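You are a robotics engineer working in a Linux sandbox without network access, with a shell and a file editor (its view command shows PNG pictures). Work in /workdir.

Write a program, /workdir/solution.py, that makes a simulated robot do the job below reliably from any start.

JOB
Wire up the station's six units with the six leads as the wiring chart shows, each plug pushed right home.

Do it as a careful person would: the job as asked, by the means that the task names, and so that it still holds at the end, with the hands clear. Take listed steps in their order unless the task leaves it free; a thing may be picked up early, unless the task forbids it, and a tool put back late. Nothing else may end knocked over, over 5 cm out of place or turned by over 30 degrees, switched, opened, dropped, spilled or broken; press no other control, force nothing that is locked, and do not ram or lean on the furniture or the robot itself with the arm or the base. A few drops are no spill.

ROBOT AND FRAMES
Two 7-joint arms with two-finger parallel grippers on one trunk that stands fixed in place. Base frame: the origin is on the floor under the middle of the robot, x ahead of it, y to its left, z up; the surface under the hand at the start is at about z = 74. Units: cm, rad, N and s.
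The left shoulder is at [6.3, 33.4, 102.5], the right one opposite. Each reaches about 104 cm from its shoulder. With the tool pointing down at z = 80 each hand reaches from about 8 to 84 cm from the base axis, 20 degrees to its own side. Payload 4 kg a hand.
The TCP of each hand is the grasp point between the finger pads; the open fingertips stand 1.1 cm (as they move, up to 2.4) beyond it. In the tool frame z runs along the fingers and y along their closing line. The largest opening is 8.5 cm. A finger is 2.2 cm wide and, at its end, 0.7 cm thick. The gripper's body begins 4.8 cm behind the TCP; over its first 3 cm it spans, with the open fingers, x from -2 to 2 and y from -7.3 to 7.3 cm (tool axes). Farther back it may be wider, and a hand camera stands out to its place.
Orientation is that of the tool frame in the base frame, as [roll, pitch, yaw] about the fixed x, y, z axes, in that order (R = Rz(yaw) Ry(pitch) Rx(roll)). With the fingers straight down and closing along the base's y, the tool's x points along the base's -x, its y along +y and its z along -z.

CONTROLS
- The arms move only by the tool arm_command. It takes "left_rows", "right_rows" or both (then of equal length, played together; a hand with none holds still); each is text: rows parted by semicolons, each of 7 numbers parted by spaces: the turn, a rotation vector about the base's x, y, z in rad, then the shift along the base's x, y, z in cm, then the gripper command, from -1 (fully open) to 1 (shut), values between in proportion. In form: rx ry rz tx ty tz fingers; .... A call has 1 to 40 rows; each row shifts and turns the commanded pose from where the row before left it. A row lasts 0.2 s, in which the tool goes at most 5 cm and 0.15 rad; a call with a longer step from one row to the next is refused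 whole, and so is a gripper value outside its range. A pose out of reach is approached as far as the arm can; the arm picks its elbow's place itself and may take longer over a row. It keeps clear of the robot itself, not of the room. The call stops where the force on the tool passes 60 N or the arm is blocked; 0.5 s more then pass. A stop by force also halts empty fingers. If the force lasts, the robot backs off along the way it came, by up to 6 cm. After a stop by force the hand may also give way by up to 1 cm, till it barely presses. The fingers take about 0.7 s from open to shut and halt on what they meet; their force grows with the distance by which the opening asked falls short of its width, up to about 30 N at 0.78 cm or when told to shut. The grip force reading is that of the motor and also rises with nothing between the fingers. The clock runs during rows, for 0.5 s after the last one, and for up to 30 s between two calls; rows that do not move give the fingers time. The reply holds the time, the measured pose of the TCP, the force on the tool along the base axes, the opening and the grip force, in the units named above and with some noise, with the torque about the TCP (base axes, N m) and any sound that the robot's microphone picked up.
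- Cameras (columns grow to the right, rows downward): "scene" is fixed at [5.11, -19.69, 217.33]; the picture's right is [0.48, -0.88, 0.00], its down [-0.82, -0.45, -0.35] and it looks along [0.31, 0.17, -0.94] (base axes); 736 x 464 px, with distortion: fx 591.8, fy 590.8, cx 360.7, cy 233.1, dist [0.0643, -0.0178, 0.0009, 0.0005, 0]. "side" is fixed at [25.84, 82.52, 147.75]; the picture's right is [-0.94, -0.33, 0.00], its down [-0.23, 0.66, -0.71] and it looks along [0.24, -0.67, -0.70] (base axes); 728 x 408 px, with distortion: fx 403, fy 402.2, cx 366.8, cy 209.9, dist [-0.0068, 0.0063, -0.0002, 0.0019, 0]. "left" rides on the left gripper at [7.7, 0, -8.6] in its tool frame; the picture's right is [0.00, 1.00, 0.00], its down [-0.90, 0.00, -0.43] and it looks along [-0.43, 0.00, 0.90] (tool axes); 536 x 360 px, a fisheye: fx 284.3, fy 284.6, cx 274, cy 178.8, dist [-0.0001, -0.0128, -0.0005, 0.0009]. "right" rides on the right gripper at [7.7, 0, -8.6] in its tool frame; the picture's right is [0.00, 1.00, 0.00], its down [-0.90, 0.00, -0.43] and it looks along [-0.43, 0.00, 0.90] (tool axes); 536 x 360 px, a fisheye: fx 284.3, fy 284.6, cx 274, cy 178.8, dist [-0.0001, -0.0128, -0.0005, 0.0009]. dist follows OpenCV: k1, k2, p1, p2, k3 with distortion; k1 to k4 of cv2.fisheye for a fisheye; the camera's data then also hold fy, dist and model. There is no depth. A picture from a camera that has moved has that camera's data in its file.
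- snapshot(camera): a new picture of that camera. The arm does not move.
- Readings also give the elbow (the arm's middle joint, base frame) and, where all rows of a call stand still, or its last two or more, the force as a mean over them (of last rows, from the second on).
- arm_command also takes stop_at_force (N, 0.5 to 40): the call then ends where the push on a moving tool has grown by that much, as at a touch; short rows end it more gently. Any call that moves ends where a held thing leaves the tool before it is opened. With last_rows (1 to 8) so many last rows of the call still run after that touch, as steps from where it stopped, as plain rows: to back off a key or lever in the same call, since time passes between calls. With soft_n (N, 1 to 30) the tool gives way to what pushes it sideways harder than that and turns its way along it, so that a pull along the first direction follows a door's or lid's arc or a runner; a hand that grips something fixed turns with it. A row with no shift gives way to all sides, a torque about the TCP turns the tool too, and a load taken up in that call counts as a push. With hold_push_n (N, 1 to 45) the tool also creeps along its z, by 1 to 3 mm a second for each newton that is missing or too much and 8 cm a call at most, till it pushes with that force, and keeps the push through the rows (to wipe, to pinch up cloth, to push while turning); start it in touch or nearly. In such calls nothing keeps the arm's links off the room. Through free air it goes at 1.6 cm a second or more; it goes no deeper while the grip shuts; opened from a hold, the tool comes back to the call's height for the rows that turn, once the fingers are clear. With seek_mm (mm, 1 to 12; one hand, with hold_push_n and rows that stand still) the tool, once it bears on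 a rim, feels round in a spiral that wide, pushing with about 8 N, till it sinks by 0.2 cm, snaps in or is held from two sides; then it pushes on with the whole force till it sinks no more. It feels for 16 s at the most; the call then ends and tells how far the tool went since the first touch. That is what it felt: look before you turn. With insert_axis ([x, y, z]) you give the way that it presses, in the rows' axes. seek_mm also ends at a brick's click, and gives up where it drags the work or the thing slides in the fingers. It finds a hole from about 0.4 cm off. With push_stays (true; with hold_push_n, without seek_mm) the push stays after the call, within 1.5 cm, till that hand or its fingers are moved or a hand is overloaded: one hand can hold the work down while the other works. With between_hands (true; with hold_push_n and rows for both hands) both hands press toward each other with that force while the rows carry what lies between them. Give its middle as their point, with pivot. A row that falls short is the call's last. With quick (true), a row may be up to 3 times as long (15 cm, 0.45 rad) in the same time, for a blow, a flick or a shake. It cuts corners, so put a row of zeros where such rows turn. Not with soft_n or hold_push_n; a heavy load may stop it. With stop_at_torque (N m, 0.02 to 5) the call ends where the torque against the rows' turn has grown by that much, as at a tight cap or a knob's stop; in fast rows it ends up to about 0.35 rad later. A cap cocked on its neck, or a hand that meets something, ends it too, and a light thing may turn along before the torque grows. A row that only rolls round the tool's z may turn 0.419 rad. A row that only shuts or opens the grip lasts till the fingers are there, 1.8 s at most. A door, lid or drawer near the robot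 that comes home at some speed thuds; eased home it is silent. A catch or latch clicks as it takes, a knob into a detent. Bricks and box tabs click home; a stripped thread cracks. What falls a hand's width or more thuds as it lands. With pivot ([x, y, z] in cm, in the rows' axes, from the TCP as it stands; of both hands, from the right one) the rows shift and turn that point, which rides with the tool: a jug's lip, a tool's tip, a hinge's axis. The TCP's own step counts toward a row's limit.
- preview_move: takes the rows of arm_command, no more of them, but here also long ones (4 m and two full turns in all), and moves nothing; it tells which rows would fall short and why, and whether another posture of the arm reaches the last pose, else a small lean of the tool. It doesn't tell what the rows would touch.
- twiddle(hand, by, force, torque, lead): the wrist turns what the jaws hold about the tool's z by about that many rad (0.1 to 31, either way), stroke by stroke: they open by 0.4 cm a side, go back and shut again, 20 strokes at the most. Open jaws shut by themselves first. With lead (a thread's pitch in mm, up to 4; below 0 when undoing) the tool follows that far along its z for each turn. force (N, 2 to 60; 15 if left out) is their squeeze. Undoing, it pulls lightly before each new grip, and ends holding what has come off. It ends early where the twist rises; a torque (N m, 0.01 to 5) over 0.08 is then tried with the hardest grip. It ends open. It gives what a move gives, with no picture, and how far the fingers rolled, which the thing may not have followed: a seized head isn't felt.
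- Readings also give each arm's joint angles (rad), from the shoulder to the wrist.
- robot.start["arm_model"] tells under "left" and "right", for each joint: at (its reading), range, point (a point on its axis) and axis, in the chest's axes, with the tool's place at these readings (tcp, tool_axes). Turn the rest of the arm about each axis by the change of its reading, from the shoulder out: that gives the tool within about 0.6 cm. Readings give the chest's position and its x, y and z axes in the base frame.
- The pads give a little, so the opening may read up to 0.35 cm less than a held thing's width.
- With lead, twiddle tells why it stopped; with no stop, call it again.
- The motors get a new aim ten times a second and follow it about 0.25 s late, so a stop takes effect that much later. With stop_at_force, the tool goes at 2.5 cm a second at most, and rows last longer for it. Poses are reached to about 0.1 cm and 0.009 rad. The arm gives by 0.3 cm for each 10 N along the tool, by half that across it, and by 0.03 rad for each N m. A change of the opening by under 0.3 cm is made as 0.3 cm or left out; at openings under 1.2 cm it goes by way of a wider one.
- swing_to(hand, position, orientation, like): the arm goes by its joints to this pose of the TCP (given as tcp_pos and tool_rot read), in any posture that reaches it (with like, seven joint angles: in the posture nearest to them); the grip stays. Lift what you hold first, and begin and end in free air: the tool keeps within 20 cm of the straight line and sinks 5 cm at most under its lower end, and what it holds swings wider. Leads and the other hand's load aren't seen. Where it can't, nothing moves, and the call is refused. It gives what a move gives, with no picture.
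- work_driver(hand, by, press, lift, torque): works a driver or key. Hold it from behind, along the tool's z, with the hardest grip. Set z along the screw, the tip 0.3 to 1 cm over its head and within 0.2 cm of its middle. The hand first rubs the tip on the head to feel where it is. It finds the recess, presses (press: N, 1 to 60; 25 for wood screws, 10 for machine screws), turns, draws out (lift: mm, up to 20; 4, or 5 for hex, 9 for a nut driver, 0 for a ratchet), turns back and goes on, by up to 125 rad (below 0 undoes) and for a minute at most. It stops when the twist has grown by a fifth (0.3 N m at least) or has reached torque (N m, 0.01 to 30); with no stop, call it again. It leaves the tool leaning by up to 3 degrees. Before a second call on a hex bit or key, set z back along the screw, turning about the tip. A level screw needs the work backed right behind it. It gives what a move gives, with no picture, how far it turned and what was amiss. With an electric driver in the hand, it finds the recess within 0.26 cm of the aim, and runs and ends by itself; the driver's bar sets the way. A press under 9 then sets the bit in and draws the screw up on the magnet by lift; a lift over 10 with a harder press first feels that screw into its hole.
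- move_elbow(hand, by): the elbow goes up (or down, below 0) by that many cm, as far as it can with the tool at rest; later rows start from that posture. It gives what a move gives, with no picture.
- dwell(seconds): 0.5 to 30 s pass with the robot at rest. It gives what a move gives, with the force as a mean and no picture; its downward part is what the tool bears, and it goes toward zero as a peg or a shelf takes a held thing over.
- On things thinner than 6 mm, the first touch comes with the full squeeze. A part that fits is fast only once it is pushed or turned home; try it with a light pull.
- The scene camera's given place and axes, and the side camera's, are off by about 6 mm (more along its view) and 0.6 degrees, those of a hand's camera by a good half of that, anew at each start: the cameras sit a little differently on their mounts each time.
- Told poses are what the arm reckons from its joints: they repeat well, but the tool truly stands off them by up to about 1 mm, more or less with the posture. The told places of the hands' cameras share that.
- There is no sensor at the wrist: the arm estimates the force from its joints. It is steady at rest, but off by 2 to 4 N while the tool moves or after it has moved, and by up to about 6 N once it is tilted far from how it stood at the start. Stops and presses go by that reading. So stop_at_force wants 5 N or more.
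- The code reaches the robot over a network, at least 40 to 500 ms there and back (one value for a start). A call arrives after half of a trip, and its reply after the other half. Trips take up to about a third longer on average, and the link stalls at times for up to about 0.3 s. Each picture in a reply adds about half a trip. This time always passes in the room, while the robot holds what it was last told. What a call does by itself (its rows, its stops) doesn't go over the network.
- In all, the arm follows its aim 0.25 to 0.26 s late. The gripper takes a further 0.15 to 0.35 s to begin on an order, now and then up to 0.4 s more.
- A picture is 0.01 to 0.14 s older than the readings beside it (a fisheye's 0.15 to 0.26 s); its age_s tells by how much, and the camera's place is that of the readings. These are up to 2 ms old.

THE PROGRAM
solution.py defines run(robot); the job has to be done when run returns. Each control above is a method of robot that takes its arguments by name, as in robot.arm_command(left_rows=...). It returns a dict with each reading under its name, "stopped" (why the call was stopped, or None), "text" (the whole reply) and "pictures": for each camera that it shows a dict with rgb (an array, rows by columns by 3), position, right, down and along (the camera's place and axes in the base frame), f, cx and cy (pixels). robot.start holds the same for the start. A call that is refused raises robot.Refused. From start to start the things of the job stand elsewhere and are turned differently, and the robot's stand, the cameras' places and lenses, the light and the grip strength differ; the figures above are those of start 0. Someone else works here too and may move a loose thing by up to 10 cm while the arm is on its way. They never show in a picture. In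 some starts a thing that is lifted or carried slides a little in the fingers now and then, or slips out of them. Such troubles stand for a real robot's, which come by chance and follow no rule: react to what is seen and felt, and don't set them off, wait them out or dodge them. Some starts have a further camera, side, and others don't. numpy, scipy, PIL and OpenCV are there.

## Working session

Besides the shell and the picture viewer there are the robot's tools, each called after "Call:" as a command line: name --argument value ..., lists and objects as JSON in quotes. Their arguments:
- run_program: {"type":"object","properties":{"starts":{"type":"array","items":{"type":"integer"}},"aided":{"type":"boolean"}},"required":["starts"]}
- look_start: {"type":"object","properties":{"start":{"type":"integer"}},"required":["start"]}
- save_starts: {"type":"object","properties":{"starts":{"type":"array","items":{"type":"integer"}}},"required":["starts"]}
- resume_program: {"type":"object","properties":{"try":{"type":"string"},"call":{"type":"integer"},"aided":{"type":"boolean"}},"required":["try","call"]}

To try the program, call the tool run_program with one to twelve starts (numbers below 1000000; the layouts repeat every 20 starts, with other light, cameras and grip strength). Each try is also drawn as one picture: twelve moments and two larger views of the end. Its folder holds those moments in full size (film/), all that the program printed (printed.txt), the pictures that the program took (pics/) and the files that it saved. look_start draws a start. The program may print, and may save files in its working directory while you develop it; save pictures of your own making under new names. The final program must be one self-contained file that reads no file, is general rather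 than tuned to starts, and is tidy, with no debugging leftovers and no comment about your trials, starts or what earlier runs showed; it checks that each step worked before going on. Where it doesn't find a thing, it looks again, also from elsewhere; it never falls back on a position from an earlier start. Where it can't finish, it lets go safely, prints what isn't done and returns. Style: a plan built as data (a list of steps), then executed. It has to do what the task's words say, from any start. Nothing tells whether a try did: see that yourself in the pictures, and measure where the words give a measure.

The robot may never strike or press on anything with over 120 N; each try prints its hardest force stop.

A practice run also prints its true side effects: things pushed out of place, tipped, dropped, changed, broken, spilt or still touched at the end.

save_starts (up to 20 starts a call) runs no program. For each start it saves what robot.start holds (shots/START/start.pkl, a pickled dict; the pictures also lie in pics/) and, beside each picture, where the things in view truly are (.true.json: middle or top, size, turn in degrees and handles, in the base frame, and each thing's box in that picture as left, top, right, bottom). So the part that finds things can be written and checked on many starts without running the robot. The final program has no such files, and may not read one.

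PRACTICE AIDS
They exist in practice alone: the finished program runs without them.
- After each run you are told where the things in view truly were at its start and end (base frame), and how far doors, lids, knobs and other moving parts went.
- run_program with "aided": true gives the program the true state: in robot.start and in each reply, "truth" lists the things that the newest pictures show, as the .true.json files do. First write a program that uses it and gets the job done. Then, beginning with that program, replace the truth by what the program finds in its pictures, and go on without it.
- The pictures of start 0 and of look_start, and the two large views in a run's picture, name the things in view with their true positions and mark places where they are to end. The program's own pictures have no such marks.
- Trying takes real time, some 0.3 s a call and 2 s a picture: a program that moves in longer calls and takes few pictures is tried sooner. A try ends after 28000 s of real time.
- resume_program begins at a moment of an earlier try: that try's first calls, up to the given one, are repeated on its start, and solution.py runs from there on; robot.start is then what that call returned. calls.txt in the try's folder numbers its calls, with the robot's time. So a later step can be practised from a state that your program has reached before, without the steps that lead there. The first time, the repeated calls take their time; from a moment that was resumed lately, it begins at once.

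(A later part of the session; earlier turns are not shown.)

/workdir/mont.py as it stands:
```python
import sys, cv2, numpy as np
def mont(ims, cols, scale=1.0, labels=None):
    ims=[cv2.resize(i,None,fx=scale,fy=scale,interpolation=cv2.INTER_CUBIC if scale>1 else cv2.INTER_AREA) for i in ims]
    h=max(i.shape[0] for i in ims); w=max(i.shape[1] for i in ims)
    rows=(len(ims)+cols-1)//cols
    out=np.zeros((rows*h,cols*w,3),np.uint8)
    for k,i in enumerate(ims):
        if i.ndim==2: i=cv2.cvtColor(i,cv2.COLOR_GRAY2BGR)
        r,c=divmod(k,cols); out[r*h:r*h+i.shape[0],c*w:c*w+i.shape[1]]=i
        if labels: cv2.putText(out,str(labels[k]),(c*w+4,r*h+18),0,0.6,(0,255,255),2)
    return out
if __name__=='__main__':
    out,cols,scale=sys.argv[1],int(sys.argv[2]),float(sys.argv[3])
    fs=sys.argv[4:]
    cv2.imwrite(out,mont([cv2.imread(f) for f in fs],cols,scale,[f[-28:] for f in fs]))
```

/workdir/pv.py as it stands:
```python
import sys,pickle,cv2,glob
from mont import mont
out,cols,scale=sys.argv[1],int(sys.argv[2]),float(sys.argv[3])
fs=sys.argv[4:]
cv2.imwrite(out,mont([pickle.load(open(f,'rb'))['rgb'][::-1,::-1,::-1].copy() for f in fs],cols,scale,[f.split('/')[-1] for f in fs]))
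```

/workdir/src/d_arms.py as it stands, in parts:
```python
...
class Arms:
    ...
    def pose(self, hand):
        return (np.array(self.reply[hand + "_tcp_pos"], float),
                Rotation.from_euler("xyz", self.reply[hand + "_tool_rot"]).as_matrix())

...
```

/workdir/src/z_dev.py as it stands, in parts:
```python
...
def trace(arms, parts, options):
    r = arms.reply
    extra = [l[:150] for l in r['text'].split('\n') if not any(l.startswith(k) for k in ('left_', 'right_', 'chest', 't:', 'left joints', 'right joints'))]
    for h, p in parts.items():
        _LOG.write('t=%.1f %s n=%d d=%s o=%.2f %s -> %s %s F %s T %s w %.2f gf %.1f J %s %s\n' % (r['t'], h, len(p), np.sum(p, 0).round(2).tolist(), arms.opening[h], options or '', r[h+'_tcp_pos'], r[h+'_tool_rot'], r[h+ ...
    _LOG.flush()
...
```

Call:
run_program --starts '[0,1,4,7,12,13]' --aided true

```text
start 0: the program ran to its end; ended at 1927 s after 1124 calls; force stops 0; side effects: none; picture: runs/007_start0/film.png
truly, at the start (base frame, cm): yellow lead middle [51.6, 29.4, 74.5]; yellow plug middle [55.4, 45.3, 74.7], turned -8.0 degrees; yellow plug middle [50.6, 13.1, 74.7], turned 172.0 degrees; white lead middle [48.4, 14.3, 74.3]; white plug middle [47.9, 30.5, 74.8], turned 6.0 degrees; white plug middle [51.9, -1.7, 74.7], turned -173.0 degrees; red lead middle [44.7, 35.8, 74.2]; red plug middle [38.6, 50.4, 74.6], turned 23.0 degrees; red plug middle [51.2, 21.0, 74.6], turned -157.0 degrees; green lead middle [46.8, -26.3, 74.2]; green plug middle [44.0, -10.6, 74.5], turned 10.0 degrees; green plug middle [49.4, -42.1, 74.5], turned -170.0 degrees; orange lead middle [40.0, -19.9, 74.2]; orange plug middle [38.4, -4.0, 74.6], turned 6.0 degrees; orange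 plug middle [41.6, -35.8, 74.6], turned -174.0 degrees; black lead middle [39.3, -17.7, 74.3]
truly, at the end (base frame, cm): yellow lead middle [52.5, 31.2, 81.8]; yellow plug middle [55.5, 36.5, 78.0], turned -90.0 degrees; yellow plug middle [55.6, 26.5, 78.0], turned 90.0 degrees; white lead middle [49.1, 10.9, 77.9]; white plug middle [55.5, 18.4, 78.0], turned -88.0 degrees; white plug middle [55.5, 9.3, 78.0], turned -91.0 degrees; red lead middle [50.6, 0.0, 77.9]; red plug middle [55.3, -8.7, 78.0], turned -91.0 degrees; red plug middle [55.3, 5.0, 78.0], turned -90.0 degrees; green lead middle [49.0, -11.2, 76.5]; green plug middle [55.2, 0.7, 78.0], turned -89.0 degrees; green plug middle [55.2, -22.5, 78.0], turned -91.0 degrees; orange lead middle [47.6, -22.1, 77.0]; orange plug middle [55.3, -13.3, 78.0], turned -89.0 degrees; orange plug middle [55.3, -26.5, 78.0], turned -90.0 degrees; black lead middle [48.5, -32.6, 77.4]
y+ y+ g+ g+ w+ w~ w+ o+ o+ r!(lead caught or slipped) r~ r!(lead caught or slipped) r+ r+ b+ b~ b~ b~ b~ b+ amiss ['yellow'] y!(lead caught or slipped) y!(lead caught or slipped) y!(lead caught or slipped) y!(lead caught or slipped) y~ y!(e than the plug's body) y!( plug lies on its side) y~ y!(e than the plug's body) y!(e than the plug's body) y~ y!( plug lies on its side) y!(lead caught or slipped) y~ y+ amiss ['yellow', 'red'] y!(lead caught or slipped) y+ r!(lead caught or slipped) r!(ug is not where it was) r~ r+ amiss ['white', 'red'] w!(the plug did not go in) w!(e than the plug's body) w~ w+ r~ r!(ug is not where it was) r!(ug is not where it was) r~ r+ Could not check every plug: not seen to be right home: white, red.
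All twelve plugs are in.

start 1: the program ran to its end; ended at 654 s after 351 calls; force stops 0; side effects: none; picture: runs/007_start1/film.png
truly, at the start (base frame, cm): yellow lead middle [65.2, 19.3, 74.3]; yellow plug middle [67.7, 35.3, 74.7], turned -6.0 degrees; yellow plug middle [64.5, 2.9, 74.7], turned 174.0 degrees; white lead middle [47.2, 6.2, 74.3]; white plug middle [47.7, 22.4, 74.7], turned -4.0 degrees; white plug middle [45.7, -10.0, 74.7], turned 176.0 degrees; red lead middle [43.9, 16.8, 74.2]; red plug middle [43.0, 32.6, 74.6], turned 4.0 degrees; red plug middle [45.2, 0.8, 74.6], turned -176.0 degrees; green lead middle [59.9, -29.9, 74.2]; green plug middle [61.6, -14.1, 74.5], turned -7.0 degrees; green plug middle [58.0, -45.8, 74.5], turned 173.0 degrees; orange lead middle [45.8, -20.3, 74.2]; orange plug middle [40.9, -5.3, 74.6], turned 18.0 degrees; orange plug middle [50.7, -35.4, 74.6], turned -164.0 degrees; black lead middle [45.0, -34.1, 74.4]
truly, at the end (base frame, cm): yellow lead middle [57.0, 22.9, 76.5]; yellow plug middle [65.5, 26.5, 78.0], turned -90.0 degrees; yellow plug middle [65.5, 16.5, 78.0], turned -90.0 degrees; white lead middle [56.9, 5.0, 76.8]; white plug middle [65.5, 8.5, 78.1], turned -90.0 degrees; white plug middle [65.5, -0.7, 78.0], turned -90.0 degrees; red lead middle [57.0, -11.4, 76.8]; red plug middle [65.3, -5.0, 78.0], turned -90.0 degrees; red plug middle [65.3, -18.7, 78.0], turned -90.0 degrees; green lead middle [58.7, -20.8, 77.1]; green plug middle [65.2, -9.3, 78.0], turned -90.0 degrees; green plug middle [65.3, -32.5, 78.0], turned -90.0 degrees; orange lead middle [57.1, -31.4, 76.9]; orange plug middle [65.3, -23.3, 78.0], turned -90.0 degrees; orange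 plug middle [65.3, -36.5, 78.0], turned -90.0 degrees; black lead middle [56.8, -47.1, 76.6]
y+ y+ g+ g+ w+ w+ o+ o~ o+ r+ r+ b+ b+ All twelve plugs are in.

start 4: the program ran to its end; ended at 648 s after 368 calls; force stops 0; side effects: none; picture: runs/007_start4/film.png
truly, at the start (base frame, cm): yellow lead middle [48.6, 4.1, 74.3]; yellow plug middle [49.6, 20.4, 74.7], turned -4.0 degrees; yellow plug middle [47.5, -12.1, 74.7], turned 176.0 degrees; white lead middle [38.3, 2.8, 74.3]; white plug middle [35.7, 18.6, 74.7], turned 9.0 degrees; white plug middle [40.3, -13.2, 74.7], turned -176.0 degrees; red lead middle [37.0, -4.6, 74.5]; red plug middle [34.1, 10.8, 74.6], turned -164.0 degrees; red plug middle [37.1, -20.6, 74.6], turned -1.0 degrees; green lead middle [47.5, -34.8, 74.2]; green plug middle [46.2, -18.9, 74.5], turned 4.0 degrees; green plug middle [48.6, -50.7, 74.5], turned -176.0 degrees; orange lead middle [36.3, -26.8, 74.7]; orange plug middle [33.0, -11.4, 74.6], turned 19.0 degrees; orange plug middle [38.1, -42.8, 74.6], turned -174.0 degrees; black lead middle [44.6, -47.4, 74.2]
truly, at the end (base frame, cm): yellow lead middle [46.9, 17.8, 76.6]; yellow plug middle [55.5, 21.5, 78.0], turned -90.0 degrees; yellow plug middle [55.5, 11.5, 78.0], turned -90.0 degrees; white lead middle [47.0, -0.4, 76.8]; white plug middle [55.5, 3.5, 78.0], turned -90.0 degrees; white plug middle [55.5, -5.7, 78.0], turned -90.0 degrees; red lead middle [46.6, -17.1, 77.3]; red plug middle [55.3, -10.0, 78.0], turned 90.0 degrees; red plug middle [55.3, -23.7, 78.0], turned 90.0 degrees; green lead middle [48.7, -25.8, 77.3]; green plug middle [55.2, -14.3, 78.0], turned -90.0 degrees; green plug middle [55.2, -37.5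, 78.1], turned -90.0 degrees; orange lead middle [47.0, -36.2, 77.2]; orange plug middle [55.3, -28.3, 78.0], turned -90.0 degrees; orange plug middle [55.3, -41.5, 78.0], turned -90.0 degrees; black lead middle [46.7, -52.0, 76.6]
y+ y+ g+ g+ w+ w+ o!(lead caught or slipped) o+ o~ o+ r+ r+ b+ b+ All twelve plugs are in.

start 7: the program ran to its end; ended at 80 s after 60 calls; force stops 0; side effects: none; picture: runs/007_start7/film.png
truly, at the start (base frame, cm): yellow lead middle [50.5, 32.3, 74.4]; yellow plug middle [57.5, 46.7, 74.7], turned -20.0 degrees; yellow plug middle [46.6, 16.1, 74.7], turned 160.0 degrees; white lead middle [33.5, 21.6, 74.3]; white plug middle [36.5, 36.8, 74.7], turned 10.0 degrees; white plug middle [24.9, 8.5, 74.7], turned 146.0 degrees; red lead middle [33.9, 11.0, 74.4]; red plug middle [28.8, 26.0, 74.6], turned 17.0 degrees; red plug middle [39.5, -4.1, 74.6], turned -163.0 degrees; green lead middle [43.3, -18.9, 74.2]; green plug middle [47.2, -3.5, 74.5], turned -14.0 degrees; green plug middle [39.2, -34.4, 74.5], turned 165.0 degrees; orange lead middle [43.8, -31.2, 74.2]; orange plug middle [47.7, -15.7, 74.6], turned -14.0 degrees; orange plug middle [39.9, -46.7, 74.6], turned 166.0 degrees; black lead middle [27.9, -17.7, 74.2]
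truly, at the end (base frame, cm): yellow lead middle [50.5, 32.3, 74.4]; yellow plug middle [46.6, 16.1, 74.7], turned 160.0 degrees; white lead middle [33.5, 21.6, 74.3]; white plug middle [36.5, 36.8, 74.7], turned 10.0 degrees; white plug middle [24.9, 8.5, 74.7], turned 146.0 degrees; red lead middle [33.9, 11.0, 74.4]; red plug middle [28.8, 26.0, 74.6], turned 17.0 degrees; red plug middle [39.5, -4.1, 74.6], turned -163.0 degrees; green lead middle [43.3, -18.9, 74.2]; green plug middle [47.2, -3.5, 74.5], turned -14.0 degrees; green plug middle [39.2, -34.4, 74.5], turned 165.0 degrees; orange lead middle [43.8, -31.2, 74.2]; orange plug middle [47.7, -15.7, 74.6], turned -14.0 degrees; orange plug middle [39.9, -46.7, 74.6], turned 166.0 degrees; black lead middle [27.9, -17.7, 74.2]; black plug middle [26.4, -1.5, 74.5], turned 6.0 degrees
Could not measure the sockets: the sockets are not where the units' model has them.
Not plugged in: yellow in CAMERA NET, yellow in SWITCH 1, white in SWITCH 3, white in INTERFACE NET, red in SUPPLY 12 V, red in INTERFACE DC, green in INTERFACE TOOL, green in DRIVER DATA, orange in SUPPLY 24 V, orange in DRIVER DC, black in DRIVER STOP, black in STOP LAMP IN

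start 12: the program ran to its end; ended at 1562 s after 898 calls; force stops 0; side effects: none; picture: runs/007_start12/film.png
truly, at the start (base frame, cm): yellow lead middle [61.5, 2.7, 74.3]; yellow plug middle [63.3, 18.8, 74.7], turned -7.0 degrees; yellow plug middle [59.5, -13.4, 74.7], turned 171.0 degrees; white lead middle [56.6, -4.5, 74.3]; white plug middle [59.5, 11.3, 74.7], turned -12.0 degrees; white plug middle [54.2, -20.5, 74.7], turned 170.0 degrees; red lead middle [46.1, 6.0, 74.2]; red plug middle [46.3, 21.9, 74.6], turned 0.0 degrees; red plug middle [46.2, -10.1, 74.6], turned 180.0 degrees; green lead middle [60.4, -33.4, 74.2]; green plug middle [63.5, -17.7, 74.5], turned -7.0 degrees; green plug middle [59.6, -49.3, 74.5], turned 173.0 degrees; orange lead middle [63.1, -42.8, 74.2]; orange plug middle [62.3, -26.9, 74.6], turned 3.0 degrees; orange plug middle [64.0, -58.8, 74.6], turned -177.0 degrees; black lead middle [42.5, -33.8, 74.2]
truly, at the end (base frame, cm): yellow lead middle [57.0, 17.9, 76.6]; yellow plug middle [65.5, 21.5, 78.0], turned -90.0 degrees; yellow plug middle [65.5, 11.5, 78.0], turned -90.0 degrees; white lead middle [58.9, 3.2, 76.3]; white plug middle [53.7, 10.3, 75.0], turned 4.0 degrees; white plug middle [65.5, -5.5, 78.0], turned -94.0 degrees; red lead middle [57.0, -16.4, 76.6]; red plug middle [65.3, -10.0, 78.0], turned -90.0 degrees; red plug middle [65.3, -23.7, 78.0], turned -90.0 degrees; green lead middle [58.2, -26.7, 76.8]; green plug middle [65.2, -14.5, 78.0], turned -84.0 degrees; green plug middle [65.3, -37.5, 77.9], turned -90.0 degrees; orange lead middle [57.9, -37.4, 76.3]; orange plug middle [65.3, -28.3, 78.0], turned -90.0 degrees; orange plug middle [65.3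, -41.5, 78.0], turned -90.0 degrees; black lead middle [56.7, -51.9, 76.6]
y+ y+ g~ g+ g+ w~ w+ w+ w!(lead caught or slipped) w~ w+ w!(lead caught or slipped) w!(lead caught or slipped) w!(lead caught or slipped) w~ w+ w!(lead caught or slipped) w!(ug is not where it was) w!(ug is not where it was) w!(ug is not where it was) w!(ug is not where it was) Could not connect the white lead: the plug is not where it was.
o~ o+ o~ o+ r+ r+ b+ b+ amiss ['white'] w!(lead caught or slipped) w!(ug is not where it was) w!(ug is not where it was) w!(ug is not where it was) w!(lead caught or slipped) w!(lead caught or slipped) w!(ug is not where it was) w!(ug is not where it was) w!(ingers missed the cord) w!(ug is not where it was) w!(ingers missed the cord) w!(ug is not where it was) w!(ug is not where it was) w~ w+ w~ Could not check every plug: the plug is not where it was.
Not plugged in: white in SWITCH 3

start 13: the program ran to its end; ended at 1486 s after 940 calls; force stops 1, the hardest at 60 N; side effects: none; picture: runs/007_start13/film.png
truly, at the start (base frame, cm): yellow lead middle [66.6, 31.7, 74.3]; yellow plug middle [70.9, 47.4, 74.7], turned -15.0 degrees; yellow plug middle [62.3, 16.1, 74.7], turned 165.0 degrees; white lead middle [57.6, 17.0, 74.3]; white plug middle [55.9, 33.1, 74.7], turned 6.0 degrees; white plug middle [59.6, 0.8, 74.7], turned -174.0 degrees; red lead middle [49.1, 32.4, 74.2]; red plug middle [51.5, 48.1, 74.6], turned -8.0 degrees; red plug middle [47.0, 16.4, 74.6], turned 172.0 degrees; green lead middle [63.0, -18.2, 74.2]; green plug middle [65.7, -2.5, 74.5], turned -10.0 degrees; green plug middle [60.2, -34.0, 74.5], turned 170.0 degrees; orange lead middle [60.1, -25.1, 74.7]; orange plug middle [58.2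, -9.2, 74.6], turned 7.0 degrees; orange plug middle [62.0, -40.9, 74.6], turned -174.0 degrees; black lead middle [47.5, -16.3, 74.2]
truly, at the end (base frame, cm): yellow lead middle [62.0, 32.9, 76.6]; yellow plug middle [70.5, 36.5, 78.0], turned -90.0 degrees; yellow plug middle [70.5, 26.5, 78.0], turned -90.0 degrees; white lead middle [57.1, 22.6, 76.9]; white plug middle [70.5, 18.5, 78.0], turned -91.0 degrees; white plug middle [52.3, 15.4, 75.0], turned 33.0 degrees; red lead middle [62.0, -1.4, 76.6]; red plug middle [70.3, 5.0, 78.0], turned -90.0 degrees; red plug middle [70.3, -8.7, 78.0], turned -90.0 degrees; green lead middle [64.0, -11.0, 76.8]; green plug middle [70.2, 0.7, 78.1], turned -90.0 degrees; green plug middle [70.2, -22.5, 78.0], turned -91.0 degrees; orange lead middle [62.1, -21.3, 77.2]; orange plug middle [70.3, -13.3, 78.0], turned -90.0 degrees; orange plug middle [70.3, -26.5, 78.0], turned -90.0 degrees; black lead middle [61.7, -37.0, 76.6]
y+ y+ g+ g+ g!(ug is not where it was) g!(ug is not where it was) g!(ug is not where it was) g!(ug is not where it was) g!(lead caught or slipped) g~ g+ g!(ug is not where it was) g!(ug is not where it was) g!(ug is not where it was) g!(ug is not where it was) g!(ug is not where it was) g!(ug is not where it was) g!(ug is not where it was) Could not connect the green lead: the plug is not where it was.
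w+ w+ w!(ug is not where it was) w!(ug is not where it was) w!(lead caught or slipped) w!(ug is not where it was) w!(lead caught or slipped) w!(ug is not where it was) w!(lead caught or slipped) w!(ug is not where it was) w!(lead caught or slipped) w!(lead caught or slipped) w!(ug is not where it was) w!(ug is not where it was) w!(ug is not where it was) w!(ug is not where it was) Could not connect the white lead: the plug is not where it was.
o+ o+ r+ r+ b+ b+ amiss ['white', 'green'] w!(ug is not where it was) w!(ug is not where it was) w!(ug is not where it was) w!(lead caught or slipped) w!(lead caught or slipped) w~ w!( plug lies on its side) w!( plug lies on its side) w~ w!( plug lies on its side) w!( plug lies on its side) w~ w!( plug lies on its side) w!( plug lies on its side) w~ w!(e than the plug's body) Could not check every plug: the fingers hold something else than the plug's body.
Not plugged in: white in INTERFACE NET, green in INTERFACE TOOL
```

```bash
cd /workdir; cat > tr.py <<'E'
import sys,re
for f in sys.argv[1:]:
    print('=====',f)
    for l in open(f+'/trace.txt'):
        l=l.rstrip().replace('np.float64','')
        if l.startswith('t='):
            ex=l[l.rindex("] [")+2:] if l.endswith("[]") else l[l.index(' J ')+3:].split('] ',1)[1]
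            if ex!='[]' and 'seek_mm' not in l: print('    ',l[:18],re.search(r'F \[[^]]*\]',l)[0],re.search(r'w [-\d.]+',l)[0],re.sub(r"; the commanded pose [^'\"]*.s line[^\"]*|; the commanded pose[^']*|stopped in | \(\w+ hand\)|on the tool changed by as much as was asked","",ex)[:140])
        elif 'picture' in l: print(l.split()[1][1:4],end=' ')
        else: print(re.sub(r' +',' ',l)[:150])
E
python3 tr.py runs/007_start7 | head -20; grep -h "^table\|^sockets" runs/007_*/trace.txt; grep -h "seated (" runs/007_start{13,12,0}/trace.txt | sed 's/ yaw.*//' | awk '{$1=$1};1' | cut -c1-90 | head -90
```

```text
===== runs/007_start7
station [51.96 -1.15 74. ] 0.61
000 001      t=33.2 left n=27 d F [-0.6, 0.1, -0.4] w 1.48 ["row 5: the force "]
     t=43.8 right n=27  F [-0.1, 0.0, -0.9] w 1.48 ["row 19: the force "]
table [(78.1242323350227), (73.9942323350227)]
002 003 004 005 006 007 008 009 010 011 sockets [51.96 -1.15 76.06] -0.0005 0
012 013 014 015 016 017 018 019 020 021 sockets [51.96 -1.15 76.06] -0.0005 0
022 023 024 025 026 027 028 029 030 031 sockets [51.96 -1.15 76.06] -0.0005 0
table [np.float64(74.0042323350227), np.float64(73.9942323350227)]
sockets [56.86 -1.45 74.  ] -0.0001 13
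table [np.float64(73.9742323350227), np.float64(74.03423233502271)]
sockets [ 66.71 -11.56  74.  ] 0.0014 13
table [np.float64(73.9642323350227), np.float64(73.95423233502271)]
sockets [ 66.65 -16.48  73.96] 0.0027 13
table [np.float64(73.98423233502271), np.float64(73.9742323350227)]
sockets [71.73 -1.44 73.98] 0.0006 13
table [np.float64(74.0542323350227), np.float64(74.0242323350227)]
sockets [ 56.74 -16.56  74.04] 0.0024 13
table [np.float64(78.1242323350227), np.float64(73.9942323350227)]
sockets [51.96 -1.15 76.06] -0.0005 0
sockets [51.96 -1.15 76.06] -0.0005 0
sockets [51.96 -1.15 76.06] -0.0005 0
seated ('SWITCH', '1') 0.94 [0.21 0.01 0. ] err [-0.18 0.05 -0.01]
seated ('CAMERA', 'NET') 0.95 [0.14 0.03 0. ] err [-0.17 0.03 -0.01]
seated ('INTERFACE', 'TOOL') 0.00 [0. 0. 0.] err [ 0. 0.07 -0.13]
seated ('DRIVER', 'DATA') 0.95 [0.14 0.04 0. ] err [ 0.04 0.05 -0.02]
seated ('INTERFACE', 'TOOL') 0.00 [0. 0. 0.] err [ 0. 0.07 -0.13]
seated ('INTERFACE', 'NET') 0.00 [0. 0. 0.] err [-0.19 0.07 -0.03]
seated ('SWITCH', '3') 0.93 [0.16 0.03 0. ] err [-0.18 0.05 -0.02]
seated ('SUPPLY', '24 V') 0.95 [0.26 0.04 0. ] err [-0.13 0.07 -0.03]
seated ('DRIVER', 'DC') 0.94 [0.21 0.05 0. ] err [-0.1 0.05 -0.01]
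seated ('SUPPLY', '12 V') 0.94 [0.26 0. 0. ] err [-0.14 0.07 -0.03]
seated ('INTERFACE', 'DC') 0.92 [0.23 0.02 0. ] err [-0.14 0.07 -0.02]
seated ('STOP LAMP', 'IN') 0.70 [0.18 0.01 0. ]
seated ('DRIVER', 'STOP') 0.57 [ 0.18 -0.04 0. ]
seated ('CAMERA', 'NET') 0.95 [0.12 0.14 0. ] err [-0.17 0.03 -0.01]
seated ('SWITCH', '1') 0.94 [ 0.16 -0. 0. ] err [-0.18 0.05 -0.01]
seated ('SWITCH', '3') 0.93 [0.18 0.11 0. ] err [-0.18 0.05 -0.02]
seated ('SUPPLY', '12 V') 0.94 [ 0.27 -0.11 0. ] err [-0.14 0.07 -0.03]
seated ('INTERFACE', 'DC') 0.92 [0.29 0.14 0. ] err [-0.14 0.07 -0.02]
seated ('DRIVER', 'DATA') 0.95 [0.12 0.04 0. ] err [ 0.04 0.05 -0.02]
seated ('SUPPLY', '24 V') 0.94 [ 0.35 -0.03 0. ] err [-0.13 0.07 -0.03]
seated ('DRIVER', 'DC') 0.93 [0.19 0.07 0. ] err [-0.1 0.05 -0.01]
seated ('DRIVER', 'STOP') 0.56 [0.11 0.02 0. ]
seated ('STOP LAMP', 'IN') 0.59 [0.15 0.03 0. ]
seated ('SWITCH', '1') 0.94 [0.17 0.05 0. ] err [-0.33 0.02 -0.04]
seated ('CAMERA', 'NET') 0.94 [0.17 0.01 0. ] err [-0.35 0.02 -0.04]
seated ('INTERFACE', 'TOOL') 0.94 [ 0.19 -0.04 0. ] err [-0.15 0.03 -0.04]
seated ('DRIVER', 'DATA') 0.95 [0.14 0.01 0. ] err [-0.09 0.01 -0.05]
seated ('SWITCH', '3') 0.00 [0. 0. 0.] err [-0.31 0.02 -0.04]
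seated ('INTERFACE', 'NET') 0.94 [ 0.24 -0.01 0. ] err [-0.39 0.03 -0.03]
seated ('SWITCH', '3') 0.00 [0. 0. 0.] err [-0.31 0.02 -0.04]
seated ('SWITCH', '3') 0.00 [0. 0. 0.] err [-0.31 0.02 -0.04]
seated ('SUPPLY', '24 V') 0.95 [ 0.24 -0.01 0. ] err [-0.16 0.02 -0.04]
seated ('DRIVER', 'DC') 0.93 [0.21 0.02 0. ] err [-0.14 0.02 -0.05]
seated ('SUPPLY', '12 V') 0.94 [ 0.14 -0.02 0. ] err [-0.18 0.02 -0.04]
seated ('INTERFACE', 'DC') 0.92 [ 0.24 -0.04 0. ] err [-0.22 0.03 -0.03]
seated ('STOP LAMP', 'IN') 0.59 [ 0.05 -0.09 0. ]
seated ('DRIVER', 'STOP') 0.54 [ 0.1 -0.05 0. ]
seated ('CAMERA', 'NET') 0.94 [ 0.18 -0.03 0. ] err [-0.35 0.02 -0.04]
seated ('SWITCH', '1') 0.93 [0.18 0.06 0. ] err [-0.33 0.02 -0.04]
seated ('INTERFACE', 'NET') 0.93 [ 0.14 -0.01 0. ] err [-0.29 -0.07 -0.03]
seated ('SUPPLY', '12 V') 0.94 [ 0.21 -0.05 0. ] err [-0.18 0.02 -0.04]
seated ('INTERFACE', 'DC') 0.93 [ 0.23 -0.05 0. ] err [-0.22 0.03 -0.03]
seated ('INTERFACE', 'TOOL') 0.94 [ 0.09 -0.21 0. ] err [-0.05 0.23 -0.04]
seated ('DRIVER', 'DATA') 0.94 [ 0.1 -0. 0. ] err [-0.09 0.01 0.05]
seated ('SUPPLY', '24 V') 0.94 [ 0.19 -0. 0. ] err [-0.16 0.02 -0.04]
seated ('DRIVER', 'DC') 0.92 [0.19 0.01 0. ] err [-0.14 0.02 -0.05]
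seated ('DRIVER', 'STOP') 0.53 [ 0.1 -0.09 0. ]
seated ('STOP LAMP', 'IN') 0.60 [ 0.05 -0.09 0. ]
seated ('SWITCH', '3') 0.00 [0. 0. 0.] err [ 2.67 -6.39 2.76]
seated ('CAMERA', 'NET') 0.94 [0.07 0.03 0. ] err [-0.03 0.04 0. ]
seated ('SWITCH', '1') 0.94 [ 0.06 -0.01 0. ] err [-0.04 0.03 -0.01]
seated ('INTERFACE', 'TOOL') 0.95 [ 0.12 -0.03 0. ] err [ 0.15 0.04 -0.1 ]
seated ('DRIVER', 'DATA') 0.94 [0.19 0. 0. ] err [0.16 0.07 0. ]
seated ('SWITCH', '3') 0.93 [0.01 0.03 0. ] err [-0.04 0.03 -0.01]
seated ('INTERFACE', 'NET') 0.94 [0.05 0.02 0. ] err [-0.04 0.04 -0.01]
seated ('SUPPLY', '24 V') 0.95 [0.24 0.03 0. ] err [0.01 0.06 0. ]
seated ('DRIVER', 'DC') 0.94 [ 0.21 -0.03 0. ] err [0.01 0.09 0.01]
seated ('SUPPLY', '12 V') 0.94 [0.17 0.1 0. ] err [ 0. 0.05 -0.1 ]
seated ('INTERFACE', 'DC') 0.93 [ 0.14 -0.01 0. ] err [0. 0.03 0. ]
seated ('STOP LAMP', 'IN') 0.65 [ 0.13 -0.03 0. ]
seated ('DRIVER', 'STOP') 0.61 [ 0.16 -0.01 0. ]
seated ('CAMERA', 'NET') 0.00 [0. 0. 0.] err [ 0.07 10.14 0. ]
seated ('SWITCH', '1') 0.94 [-0. -0.09 0. ] err [ 0.06 0.13 -0.01]
seated ('SWITCH', '3') 0.93 [ 0.01 -0.01 0. ] err [-0.04 0.03 -0.01]
seated ('INTERFACE', 'NET') 0.93 [0.04 0. 0. ] err [-0.04 0.04 -0.01]
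seated ('SUPPLY', '12 V') 0.95 [0.22 0.06 0. ] err [ 0. -0.05 -0.1 ]
seated ('INTERFACE', 'DC') 0.92 [ 0.14 -0.01 0. ] err [0. 0.03 0. ]
seated ('INTERFACE', 'TOOL') 0.94 [ 0.08 -0.03 0. ] err [ 0.15 0.04 -0. ]
seated ('DRIVER', 'DATA') 0.95 [0.14 0.04 0. ] err [0.16 0.07 0. ]
seated ('SUPPLY', '24 V') 0.94 [0.22 0.02 0. ] err [0.01 0.06 0. ]
seated ('DRIVER', 'DC') 0.93 [0.22 0.05 0. ] err [0.01 0.09 0.01]
seated ('DRIVER', 'STOP') 0.56 [ 0.17 -0.06 0. ]
seated ('STOP LAMP', 'IN') 0.66 [ 0.12 -0.01 0. ]
seated ('CAMERA', 'NET') 0.95 [0.06 0.02 0. ] err [-0.03 0.04 0. ]
seated ('CAMERA', 'NET') 0.95 [0.06 0.02 0. ] err [-0.03 0.04 0. ]
seated ('SWITCH', '1') 0.00 [2.2 0.13 0. ] err [-0.04 -9.97 -0.01]
seated ('SWITCH', '3') 0.94 [ 0.03 -0. 0. ] err [-0.04 0.03 -0.01]
seated ('INTERFACE', 'NET') 0.93 [-0.04 0.04 0. ] err [-0.04 -0.06 -0.01]
seated ('SUPPLY', '12 V') 0.00 [0. 0. 0.] err [ 3.5 -5.05 2.9 ]
seated ('INTERFACE', 'DC') 0.93 [-0.01 0.16 0. ] err [ 0.3 -0.07 0. ]
seated ('INTERFACE', 'TOOL') 0.94 [ 0.11 -0.01 0. ] err [ 0.15 0.04 -0. ]
seated ('DRIVER', 'DATA') 0.94 [0.16 0.06 0. ] err [0.16 0.07 0. ]
seated ('SUPPLY', '24 V') 0.94 [0.23 0.01 0. ] err [0.01 0.06 0. ]
seated ('DRIVER', 'DC') 0.94 [0.23 0.03 0. ] err [0.01 0.09 0.01]
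seated ('DRIVER', 'STOP') 0.60 [0.16 0. 0. ]
seated ('STOP LAMP', 'IN') 0.65 [0.17 0.02 0. ]
seated ('SWITCH', '1') 0.94 [0.05 0.02 0. ] err [-0.14 0.03 -0.01]
seated ('SUPPLY', '12 V') 0.94 [0.2 0.03 0. ] err [ 0. 0.05 -0. ]
seated ('CAMERA', 'NET') 0.77 [ 0.03 -0.19 0. ] err [-0.03 0.04 0. ]
seated ('SWITCH', '1') 0.94 [0.05 0.04 0. ] err [-0.14 0.03 -0.01]
```

```bash
cd /workdir && python3 tr.py runs/007_start0 | sed 's/ err .*//' | head -150 | tail -110; grep -B3 "seated.* 0.00" runs/007_start1{2,3}/trace.txt | grep -v "^--" | cut -c1-330 | head -12
```

```text
 body left ('SWITCH', '3') cost 0.42 lean 0.0 open 2.9
 down [-0.07 0.01 0.04]
044  width 1.51
045  held
 seek True [ 0.21 -0.01 0.11]
046  seated ('SWITCH', '3') 0.93 [0.01 0.03 0. ]
047 048 ## white [([-5.3, 0.5], (-0.96), 0.85)]
049 050  fit 0.77 0.78
 cord right cost 0.85 open 1.7 [-8.2 4.5 2.4] yaw -0.64
 down [-0.01 0. 0.05]
051  width 0.32
 spot [-11. 7.6 0.7] yaw -1.65 room 4.0
052 053 054 ## white [([-10.7, 8.7], (-0.71), 0.85)]
055 056  fit 0.90 0.90
 body left ('INTERFACE', 'NET') cost 0.00 lean 0.0 open 2.9
 down [0.04 0.01 0.05]
057  width 1.51
058  held
 seek True [ 0.07 -0.03 0.22]
059  seated ('INTERFACE', 'NET') 0.94 [0.05 0.02 0. ]
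060 061 ## orange [([-15.3, -34.3], (-1.47), 0.89), ([-18.4, -2.5], (1.68), 0.88)]
062 063  fit 0.86 0.88
 body right ('SUPPLY', '24 V') cost 0.00 lean 0.0 open 2.6
 down [-0.02 -0. 0.02]
064  width 1.19
065  held
 seek True [ 0.13 -0.01 0.03]
066  seated ('SUPPLY', '24 V') 0.95 [0.24 0.03 0. ]
067 068 ## orange [([-15.6, -34.0], (-1.33), 0.89)]
069 070  fit 0.87 0.87
 body right ('DRIVER', 'DC') cost 0.00 lean 0.0 open 2.6
 down [-0.05 0.03 -0.05]
071  width 1.19
072  held
 seek True [ 0.19 -0.04 -0.03]
073  seated ('DRIVER', 'DC') 0.94 [ 0.21 -0.03 0. ]
074 075 ## red [([-5.6, 22.5], (-1.17), 0.87), ([-18.1, 51.9], (1.96), 0.88)]
076 077  fit 0.90 0.91
 cord left cost 0.97 open 1.9 [-8.4 27.9 2.4] yaw -0.82
 down [0.12 0.01 0.09]
078  width 0.35
 spot [-18. 20.5 0.6] yaw -1.57 room 4.5
     t=431.2 left n=16  F [3.4, 1.7, -1.5] w 0.32 ["row 11: the force "]
 SETBACK the lead caught or slipped
079 080 ## red [([-10.3, 24.1], (-1.11), 0.9), ([-19.0, 54.3], (1.88), 0.9)]
081 082  fit 0.86 0.88
 cord left cost 3.57 open 1.9 [-12.8 39.2 2.4] yaw -0.71
 down [-0. 0.11 0.08]
083  width 0.32
 spot [-19. 24.3 0.6] yaw -1.57 room 5.1
084 085 086 ## red [([-8.3, 26.2], (-0.6), 0.89), ([-18.2, 55.3], (1.78), 0.89)]
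087 088  fit 0.84 0.92
 cord left cost 0.93 open 2.9 [-10.2 27.5 2.3] yaw -0.27
 down [0.04 0.05 0.08]
089  width 0.76
 spot [-17. 25.1 0.6] yaw -1.53 room 3.7
     t=491.8 left n=15  F [3.5, 1.9, -3.3] w 0.76 ["row 11: the force "]
 SETBACK the lead caught or slipped
     t=498.9 left n=3 d F [-1.3, -1.9, 0.9] w 1.81 ['heard: pop']
090 091 ## red [([-11.3, 28.0], (-0.49), 0.88), ([-18.5, 55.8], (1.39), 0.89)]
092 093  fit 0.86 0.89
 body left ('SUPPLY', '12 V') cost 0.00 lean 0.0 open 2.6
 down [0.08 0.01 0.07]
094  width 1.19
095  held
 seek True [ 0.18 -0.07 0.09]
096  seated ('SUPPLY', '12 V') 0.94 [0.17 0.1 0. ]
097 098 ## red [([-18.4, 19.4], (1.75), 0.87), ([-15.4, 11.4], (-1.07), 0.6), ([-5.1, -4.4], (-0.47), 0.6), ([-7.8, -2.1], (2.23), 0.6), ([-10.2, 6.7], (2.27)
099 100  fit 0.89 0.89
 body left ('INTERFACE', 'DC') cost 0.00 lean 0.0 open 2.6
 down [-0.08 0. -0.02]
101  width 1.19
102  held
 seek True [ 0.22 -0.04 -0.04]
103  seated ('INTERFACE', 'DC') 0.93 [ 0.14 -0.01 0. ]
104 105 ## black [([-20.1, -31.4], (-1.99), 0.81), ([-8.6, -1.5], (1.1), 0.65)]
106 107  fit 0.81 0.81
 body right ('STOP LAMP', 'IN') cost 0.03 lean 0.0 open 2.5
 down [-0.01 0.02 0.03]
108  width 1.08
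109  held
 seek True [ 0.26 -0.04 -0.09]
110  seated ('STOP LAMP', 'IN') 0.65 [ 0.13 -0.03 0. ]
111 112 ## black [([-12.1, -11.6], (1.32), 0.81)]
113 114  fit 0.78 0.78
 cord right cost 1.79 open 1.6 [-12.8 -15.3 2.4] yaw 1.57
 down [-0.05 -0.03 0.09]
115  width 0.27
 spot [-20. -20.5 0.5] yaw 2.00 room 4.3
116 117 118 ## black [([-23.2, -20.0], (2.92), 0.81)]
119 120  fit 0.86 0.86
 cord left cost 0.79 open 1.6 [-19.4 -20.8 2.4] yaw -0.05
 down [-0.05 0.01 0.1 ]
121  width 0.27
 spot [-19. -22. 0.5] yaw 2.00 room 3.5
122      t=699.9 left n=3 d F [-2.4, -1.4, 0.7] w 1.57 ['heard: thud']
123 124 ## black [([-22.1, -20.5], (-3.14), 0.81)]
125 126  fit 0.86 0.87
 cord right cost 0.94 open 1.6 [-17.8 -20.2 2.4] yaw 0.20
 down [-0.03 -0. 0.05]
127  width 0.24
 spot [-19. -20.4 0.5] yaw -4.28 room 3.6
128 129 130 ## black [([-21.5, -20.7], (-3.08), 0.83)]
131 132  fit 0.84 0.84
 cord right cost 0.91 open 1.6 [-17.3 -20.2 2.4] yaw 0.30
 down [ 0.04 -0.01 0.03]
133  width 0.27
 spot [-23. -27.6 0.5] yaw -4.28 room 4.1
134 135 136 ## black [([-22.8, -31.6], (-1.97), 0.81)]
137 138  fit 0.81 0.82
runs/007_start12/trace.txt-t=126.0 left n=19 d=[0.0, -0.0, 0.0, 29.27, -40.47, -13.64] o=8.50  -> [69.06, 11.66, 90.31] [-3.142, 0.002, -3.136] F [0.2, 1.0, -0.6] T [-0.28, -0.01, 0.08] w 8.53 gf 0.1 J [0.1, 1.1, -0.7, 0.7, -2.5, -1.5, -0.6] []
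runs/007_start12/trace.txt-t=126.0 right n=19 d=[0.0, 0.08, -0.02, -24.6, -63.49, 16.35] o=8.50  -> [39.93, -52.04, 104.06] [3.141, 0.002, 3.14] F [-1.6, 1.0, -0.7] T [0.07, -0.34, -0.24] w 8.48 gf 0.1 J [-1.3, 0.4, -1.2, 1.6, -2.7, -1.4, 0.1] []
runs/007_start12/trace.txt-   picture p018_left_seated.pkl
runs/007_start12/trace.txt:  seated ('SWITCH', '1') 0.94 [0.17 0.05 0.  ] err [-0.33  0.02 -0.04] yaw 0.00 pitch 0.00 tilt 89 size [1.5, 1.4, 5.1]
runs/007_start12/trace.txt-t=167.9 left n=4 d=[-0.01, 0.27, 0.01, 5.84, 0.03, 0.4] o=8.50  -> [69.28, 21.51, 90.29] [3.141, 0.0, -3.138] F [-0.9, 0.5, 0.4] T [-0.15, -0.27, 0.12] w 8.53 gf 0.2 J [-0.1, 1.0, -0.7, 0.8, -2.5, -1.4, -0.5] []
runs/007_start12/trace.txt-t=167.9 right n=4 d=[-0.0, 0.0, -0.0, 0.0, 0.0, 0.0] o=8.50  -> [39.93, -52.03, 104.08] [3.138, -0.002, -3.138] F [0.1, -0.1, 0.1] T [-0.09, -0.14, -0.18] w 8.48 gf 0.1 J [-1.3, 0.4, -1.2, 1.6, -2.7, -1.4, 0.1] []
runs/007_start12/trace.txt-   picture p025_left_seated.pkl
runs/007_start12/trace.txt:  seated ('CAMERA', 'NET') 0.94 [0.17 0.01 0.  ] err [-0.35  0.02 -0.04] yaw 0.00 pitch 0.00 tilt 89 size [1.5, 1.4, 5.1]
runs/007_start12/trace.txt-t=247.6 left n=3 d=[0.0, 0.0, -0.0, 0.0, 0.0, 0.0] o=8.50  -> [40.02, 51.99, 103.95] [3.141, -0.005, 3.14] F [0.8, -0.2, -0.3] T [-0.02, -0.15, 0.0] w 8.53 gf 0.1 J [-1.2, 0.3, -0.9, 1.6, -2.9, -1.3, 0.2] []
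runs/007_start12/trace.txt-t=247.6 right n=3 d=[0.01, 0.06, -0.0, 4.61, -0.06, 0.4] o=8.50  -> [69.24, -14.25, 90.28] [-3.141, -0.001, -3.14] F [-1.1, -0.6, 0.1] T [0.07, -0.37, -0.17] w 8.53 gf 0.1 J [0.1, 1.1, -0.8, 0.7, -2.4, -1.5, -0.6] []
runs/007_start12/trace.txt-   picture p038_right_seated.pkl
runs/007_start12/trace.txt:  seated ('INTERFACE', 'TOOL') 0.94 [ 0.19 -0.04  0.  ] err [-0.15  0.03 -0.04] yaw 0.00 pitch 0.00 tilt 90 size [1.7, 1.1, 4.9]
```

```bash
cd /workdir && for s in 12 13; do grep -B1 "seated.* 0.00" runs/007_start$s/trace.txt | grep picture | head -2; done; grep -h "heard" runs/007_*/trace.txt | grep -o "heard: [a-z, ]*" | sort | uniq -c; grep -h "stopped in" runs/007_*/trace.txt | grep -o "hand): [a-z ,']*" | sort | uniq -c; d=runs/007_start0; python3 pv.py v/a.png 3 1 $d/p076* $d/p079* $d/p086* $d/p089* $d/p090* $d/p097* $(for s in 12 13; do for f in $(grep -B1 "seated.* 0.00" runs/007_start$s/trace.txt | grep picture | head -1 | awk '{print $2}'); do echo runs/007_start$s/$f; done; done) $d/p122*
```

```text
   picture p018_left_seated.pkl
   picture p025_left_seated.pkl
   picture p018_left_seated.pkl
   picture p025_left_seated.pkl
     10 heard: pop
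     68 heard: snap
      8 heard: thud
      2 heard: thud, thud
     69 hand): it sank and bears again, or is held from two sides
     55 hand): the force on the tool changed by as much as was asked
      1 hand): the force on the tool passed its limit at 
      1 hand): the held thing left the tool
```

View /workdir/v/a.png

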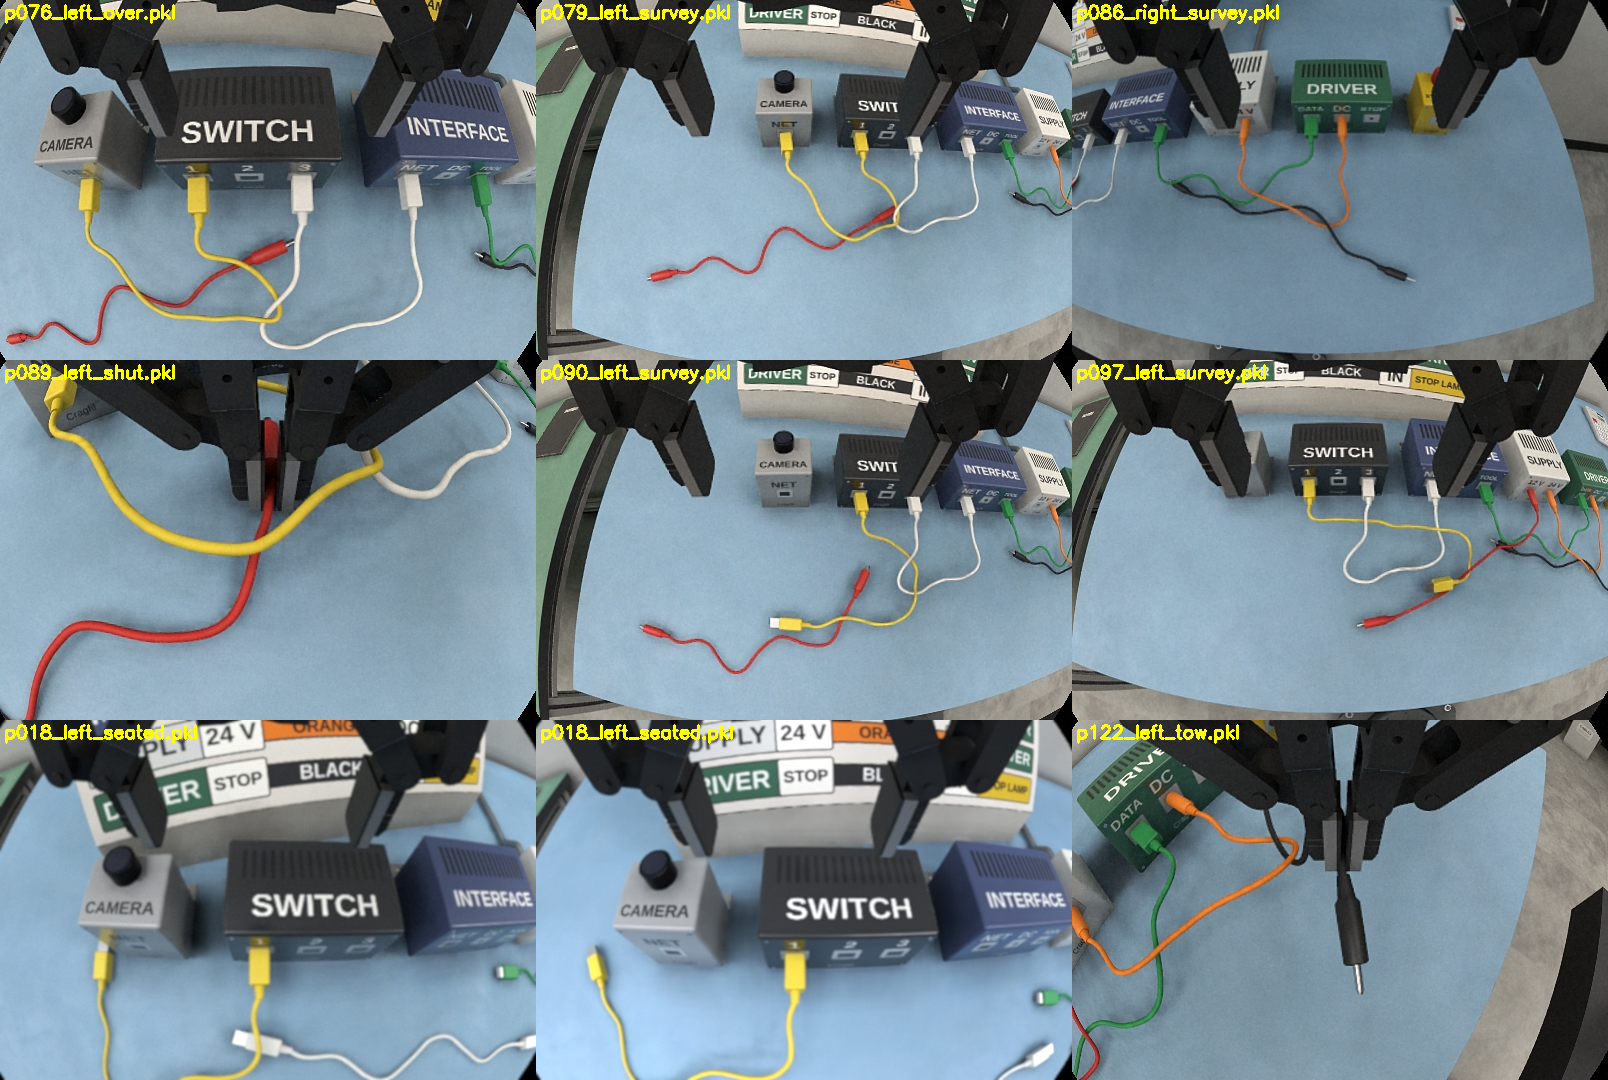

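```bash
cd /workdir && fs=""; for s in 12 13; do for f in $(grep -B1 "') 0.00 " runs/007_start$s/trace.txt | grep picture | head -3 | awk '{print $2}'); do fs="$fs runs/007_start$s/$f"; done; done; for s in 0 13; do for f in $(grep -B3 "something else" runs/007_start$s/trace.txt | grep picture | head -4 | awk '{print $2}'); do fs="$fs runs/007_start$s/$f"; done; grep -B1 "something else" runs/007_start$s/trace.txt | grep width; done; python3 pv.py v/a.png 4 0.8 $fs; grep -B3 -A2 "passed its limit" runs/007_start13/trace.txt | cut -c1-400;  grep -B8 -A2 "left the tool" runs/007_start*/trace.txt | cut -c1-300
```

```text
  width 1.97
  width 2.0
  width 2.0
  width 1.97
  width 1.92
t=269.4 right n=1 d=[0.0, 0.0, 0.0, 0.0, 0.0, 0.0] o=0.00  -> [66.62, 0.26, 76.36] [-3.141, 0.002, -2.938] F [-0.1, 0.7, -0.5] T [-0.15, 0.11, 0.03] w 0.28 gf 28.0 J [0.3, 1.3, -0.8, 0.7, -2.4, -1.3, -0.6] []
   picture p062_right_shut.pkl
  width 0.28
t=271.2 right n=20 d=[0.0, 0.0, 0.0, -7.66, 0.03, 1.6] o=0.00 {'stop_at_force': 10} -> [65.71, 0.04, 77.86] [-3.138, -0.023, -2.932] F [0.0, -0.6, 1.6] T [0.16, 0.17, 0.1] w 0.28 gf 27.4 J [0.3, 1.3, -0.8, 0.7, -2.4, -1.4, -0.6] ['heard: pop', 'stops so far: 1, the hardest at 60 N', 'stopped in row 6 (right hand): the force on the tool passed its limit at 60 N (the readings are from after the stop
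  SETBACK the lead caught or slipped
t=272.1 right n=2 d=[0.0, 0.0, 0.0, 0.0, 0.0, -0.98] o=0.00 {'stop_at_force': 6} -> [65.66, 0.1, 76.73] [-3.136, -0.024, -2.93] F [-1.6, -2.2, 1.5] T [0.42, 0.1, 0.07] w 0.28 gf 27.8 J [0.3, 1.3, -0.8, 0.7, -2.4, -1.4, -0.6] ['stops so far: 1, the hardest at 60 N']
runs/007_start4/trace.txt-t=320.2 right n=12 d=[-0.07, -0.08, -1.48, 1.34, 9.74, 0.65] o=2.60  -> [38.0, -42.19, 88.63] [3.141, 0.096, 1.665] F [0.0, -0.4, 0.0] T [-0.07, -0.04, 0.01] w 2.57 gf 0.1 J [-0.7, 0.3, -0.6, 2.1, -2.7, -0.8, -1.7] []
runs/007_start4/trace.txt-t=321.8 right n=5 d=[0.0, -0.0, -0.0, -0.0, 0.0, -7.0] o=2.60  -> [38.03, -42.13, 81.56] [-3.14, 0.094, 1.665] F [-0.3, -0.2, -0.1] T [0.06, -0.07, 0.07] w 2.57 gf 0.1 J [-0.6, 0.5, -0.5, 2.2, -2.5, -0.5, -1.9] []
runs/007_start4/trace.txt-t=322.8 right n=2 d=[-0.01, -0.0, -0.0, 0.01, -0.05, 0.13] o=2.60  -> [38.04, -42.28, 81.73] [-3.138, 0.103, 1.665] F [-1.5, -0.5, 0.5] T [-0.02, -0.11, -0.04] w 2.57 gf 0.1 J [-0.6, 0.5, -0.5, 2.2, -2.5, -0.6, -1.9] []
runs/007_start4/trace.txt-t=325.4 right n=10 d=[-0.0, 0.0, 0.0, 0.0, 0.0, -5.0] o=2.60 {'stop_at_force': 7} -> [37.97, -42.26, 76.7] [-3.136, 0.103, 1.667] F [1.2, -0.6, 2.2] T [0.09, 0.19, 0.25] w 2.57 gf 0.1 J [-0.4, 0.6, -0.3, 2.3, -2.3, -0.4, -2.1] []
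runs/007_start4/trace.txt-  down [-0.07 -0.08  0.01]
runs/007_start4/trace.txt-t=326.6 right n=1 d=[0.0, 0.0, 0.0, 0.0, 0.0, 0.0] o=0.00  -> [38.08, -42.27, 76.72] [-3.138, 0.103, 1.667] F [0.0, -0.5, 1.3] T [-0.04, -0.04, 0.19] w 1.21 gf 36.5 J [-0.4, 0.6, -0.3, 2.3, -2.3, -0.4, -2.1] []
runs/007_start4/trace.txt-   picture p058_right_shut.pkl
runs/007_start4/trace.txt-  width 1.21
runs/007_start4/trace.txt:t=333.4 right n=26 d=[-0.0, -0.0, 1.48, 12.5, 0.57, 3.39] o=0.00 {'stop_at_force': 10} -> [44.79, -41.82, 84.39] [-3.14, 0.103, 2.6] F [-3.4, -0.7, 0.2] T [-0.03, -0.33, 0.09] w 0.00 gf 30.2 J [-0.8, 0.6, -0.8, 2.0, -2.4, -0.7, -1.1] ['heard: thud', 'stopped in row 17 (righ
runs/007_start4/trace.txt-  SETBACK the lead caught or slipped
runs/007_start4/trace.txt-t=337.2 right n=15 d=[0.0, 0.0, 0.0, 0.0, 0.0, -7.45] o=0.00 {'stop_at_force': 6} -> [44.84, -41.84, 77.6] [-3.14, 0.103, 2.6] F [-0.2, -0.7, 0.2] T [0.03, -0.01, -0.04] w 0.00 gf 29.7 J [-0.6, 0.7, -0.6, 2.1, -2.2, -0.5, -1.2] ["stopped in row 15 (right hand): the force on
```

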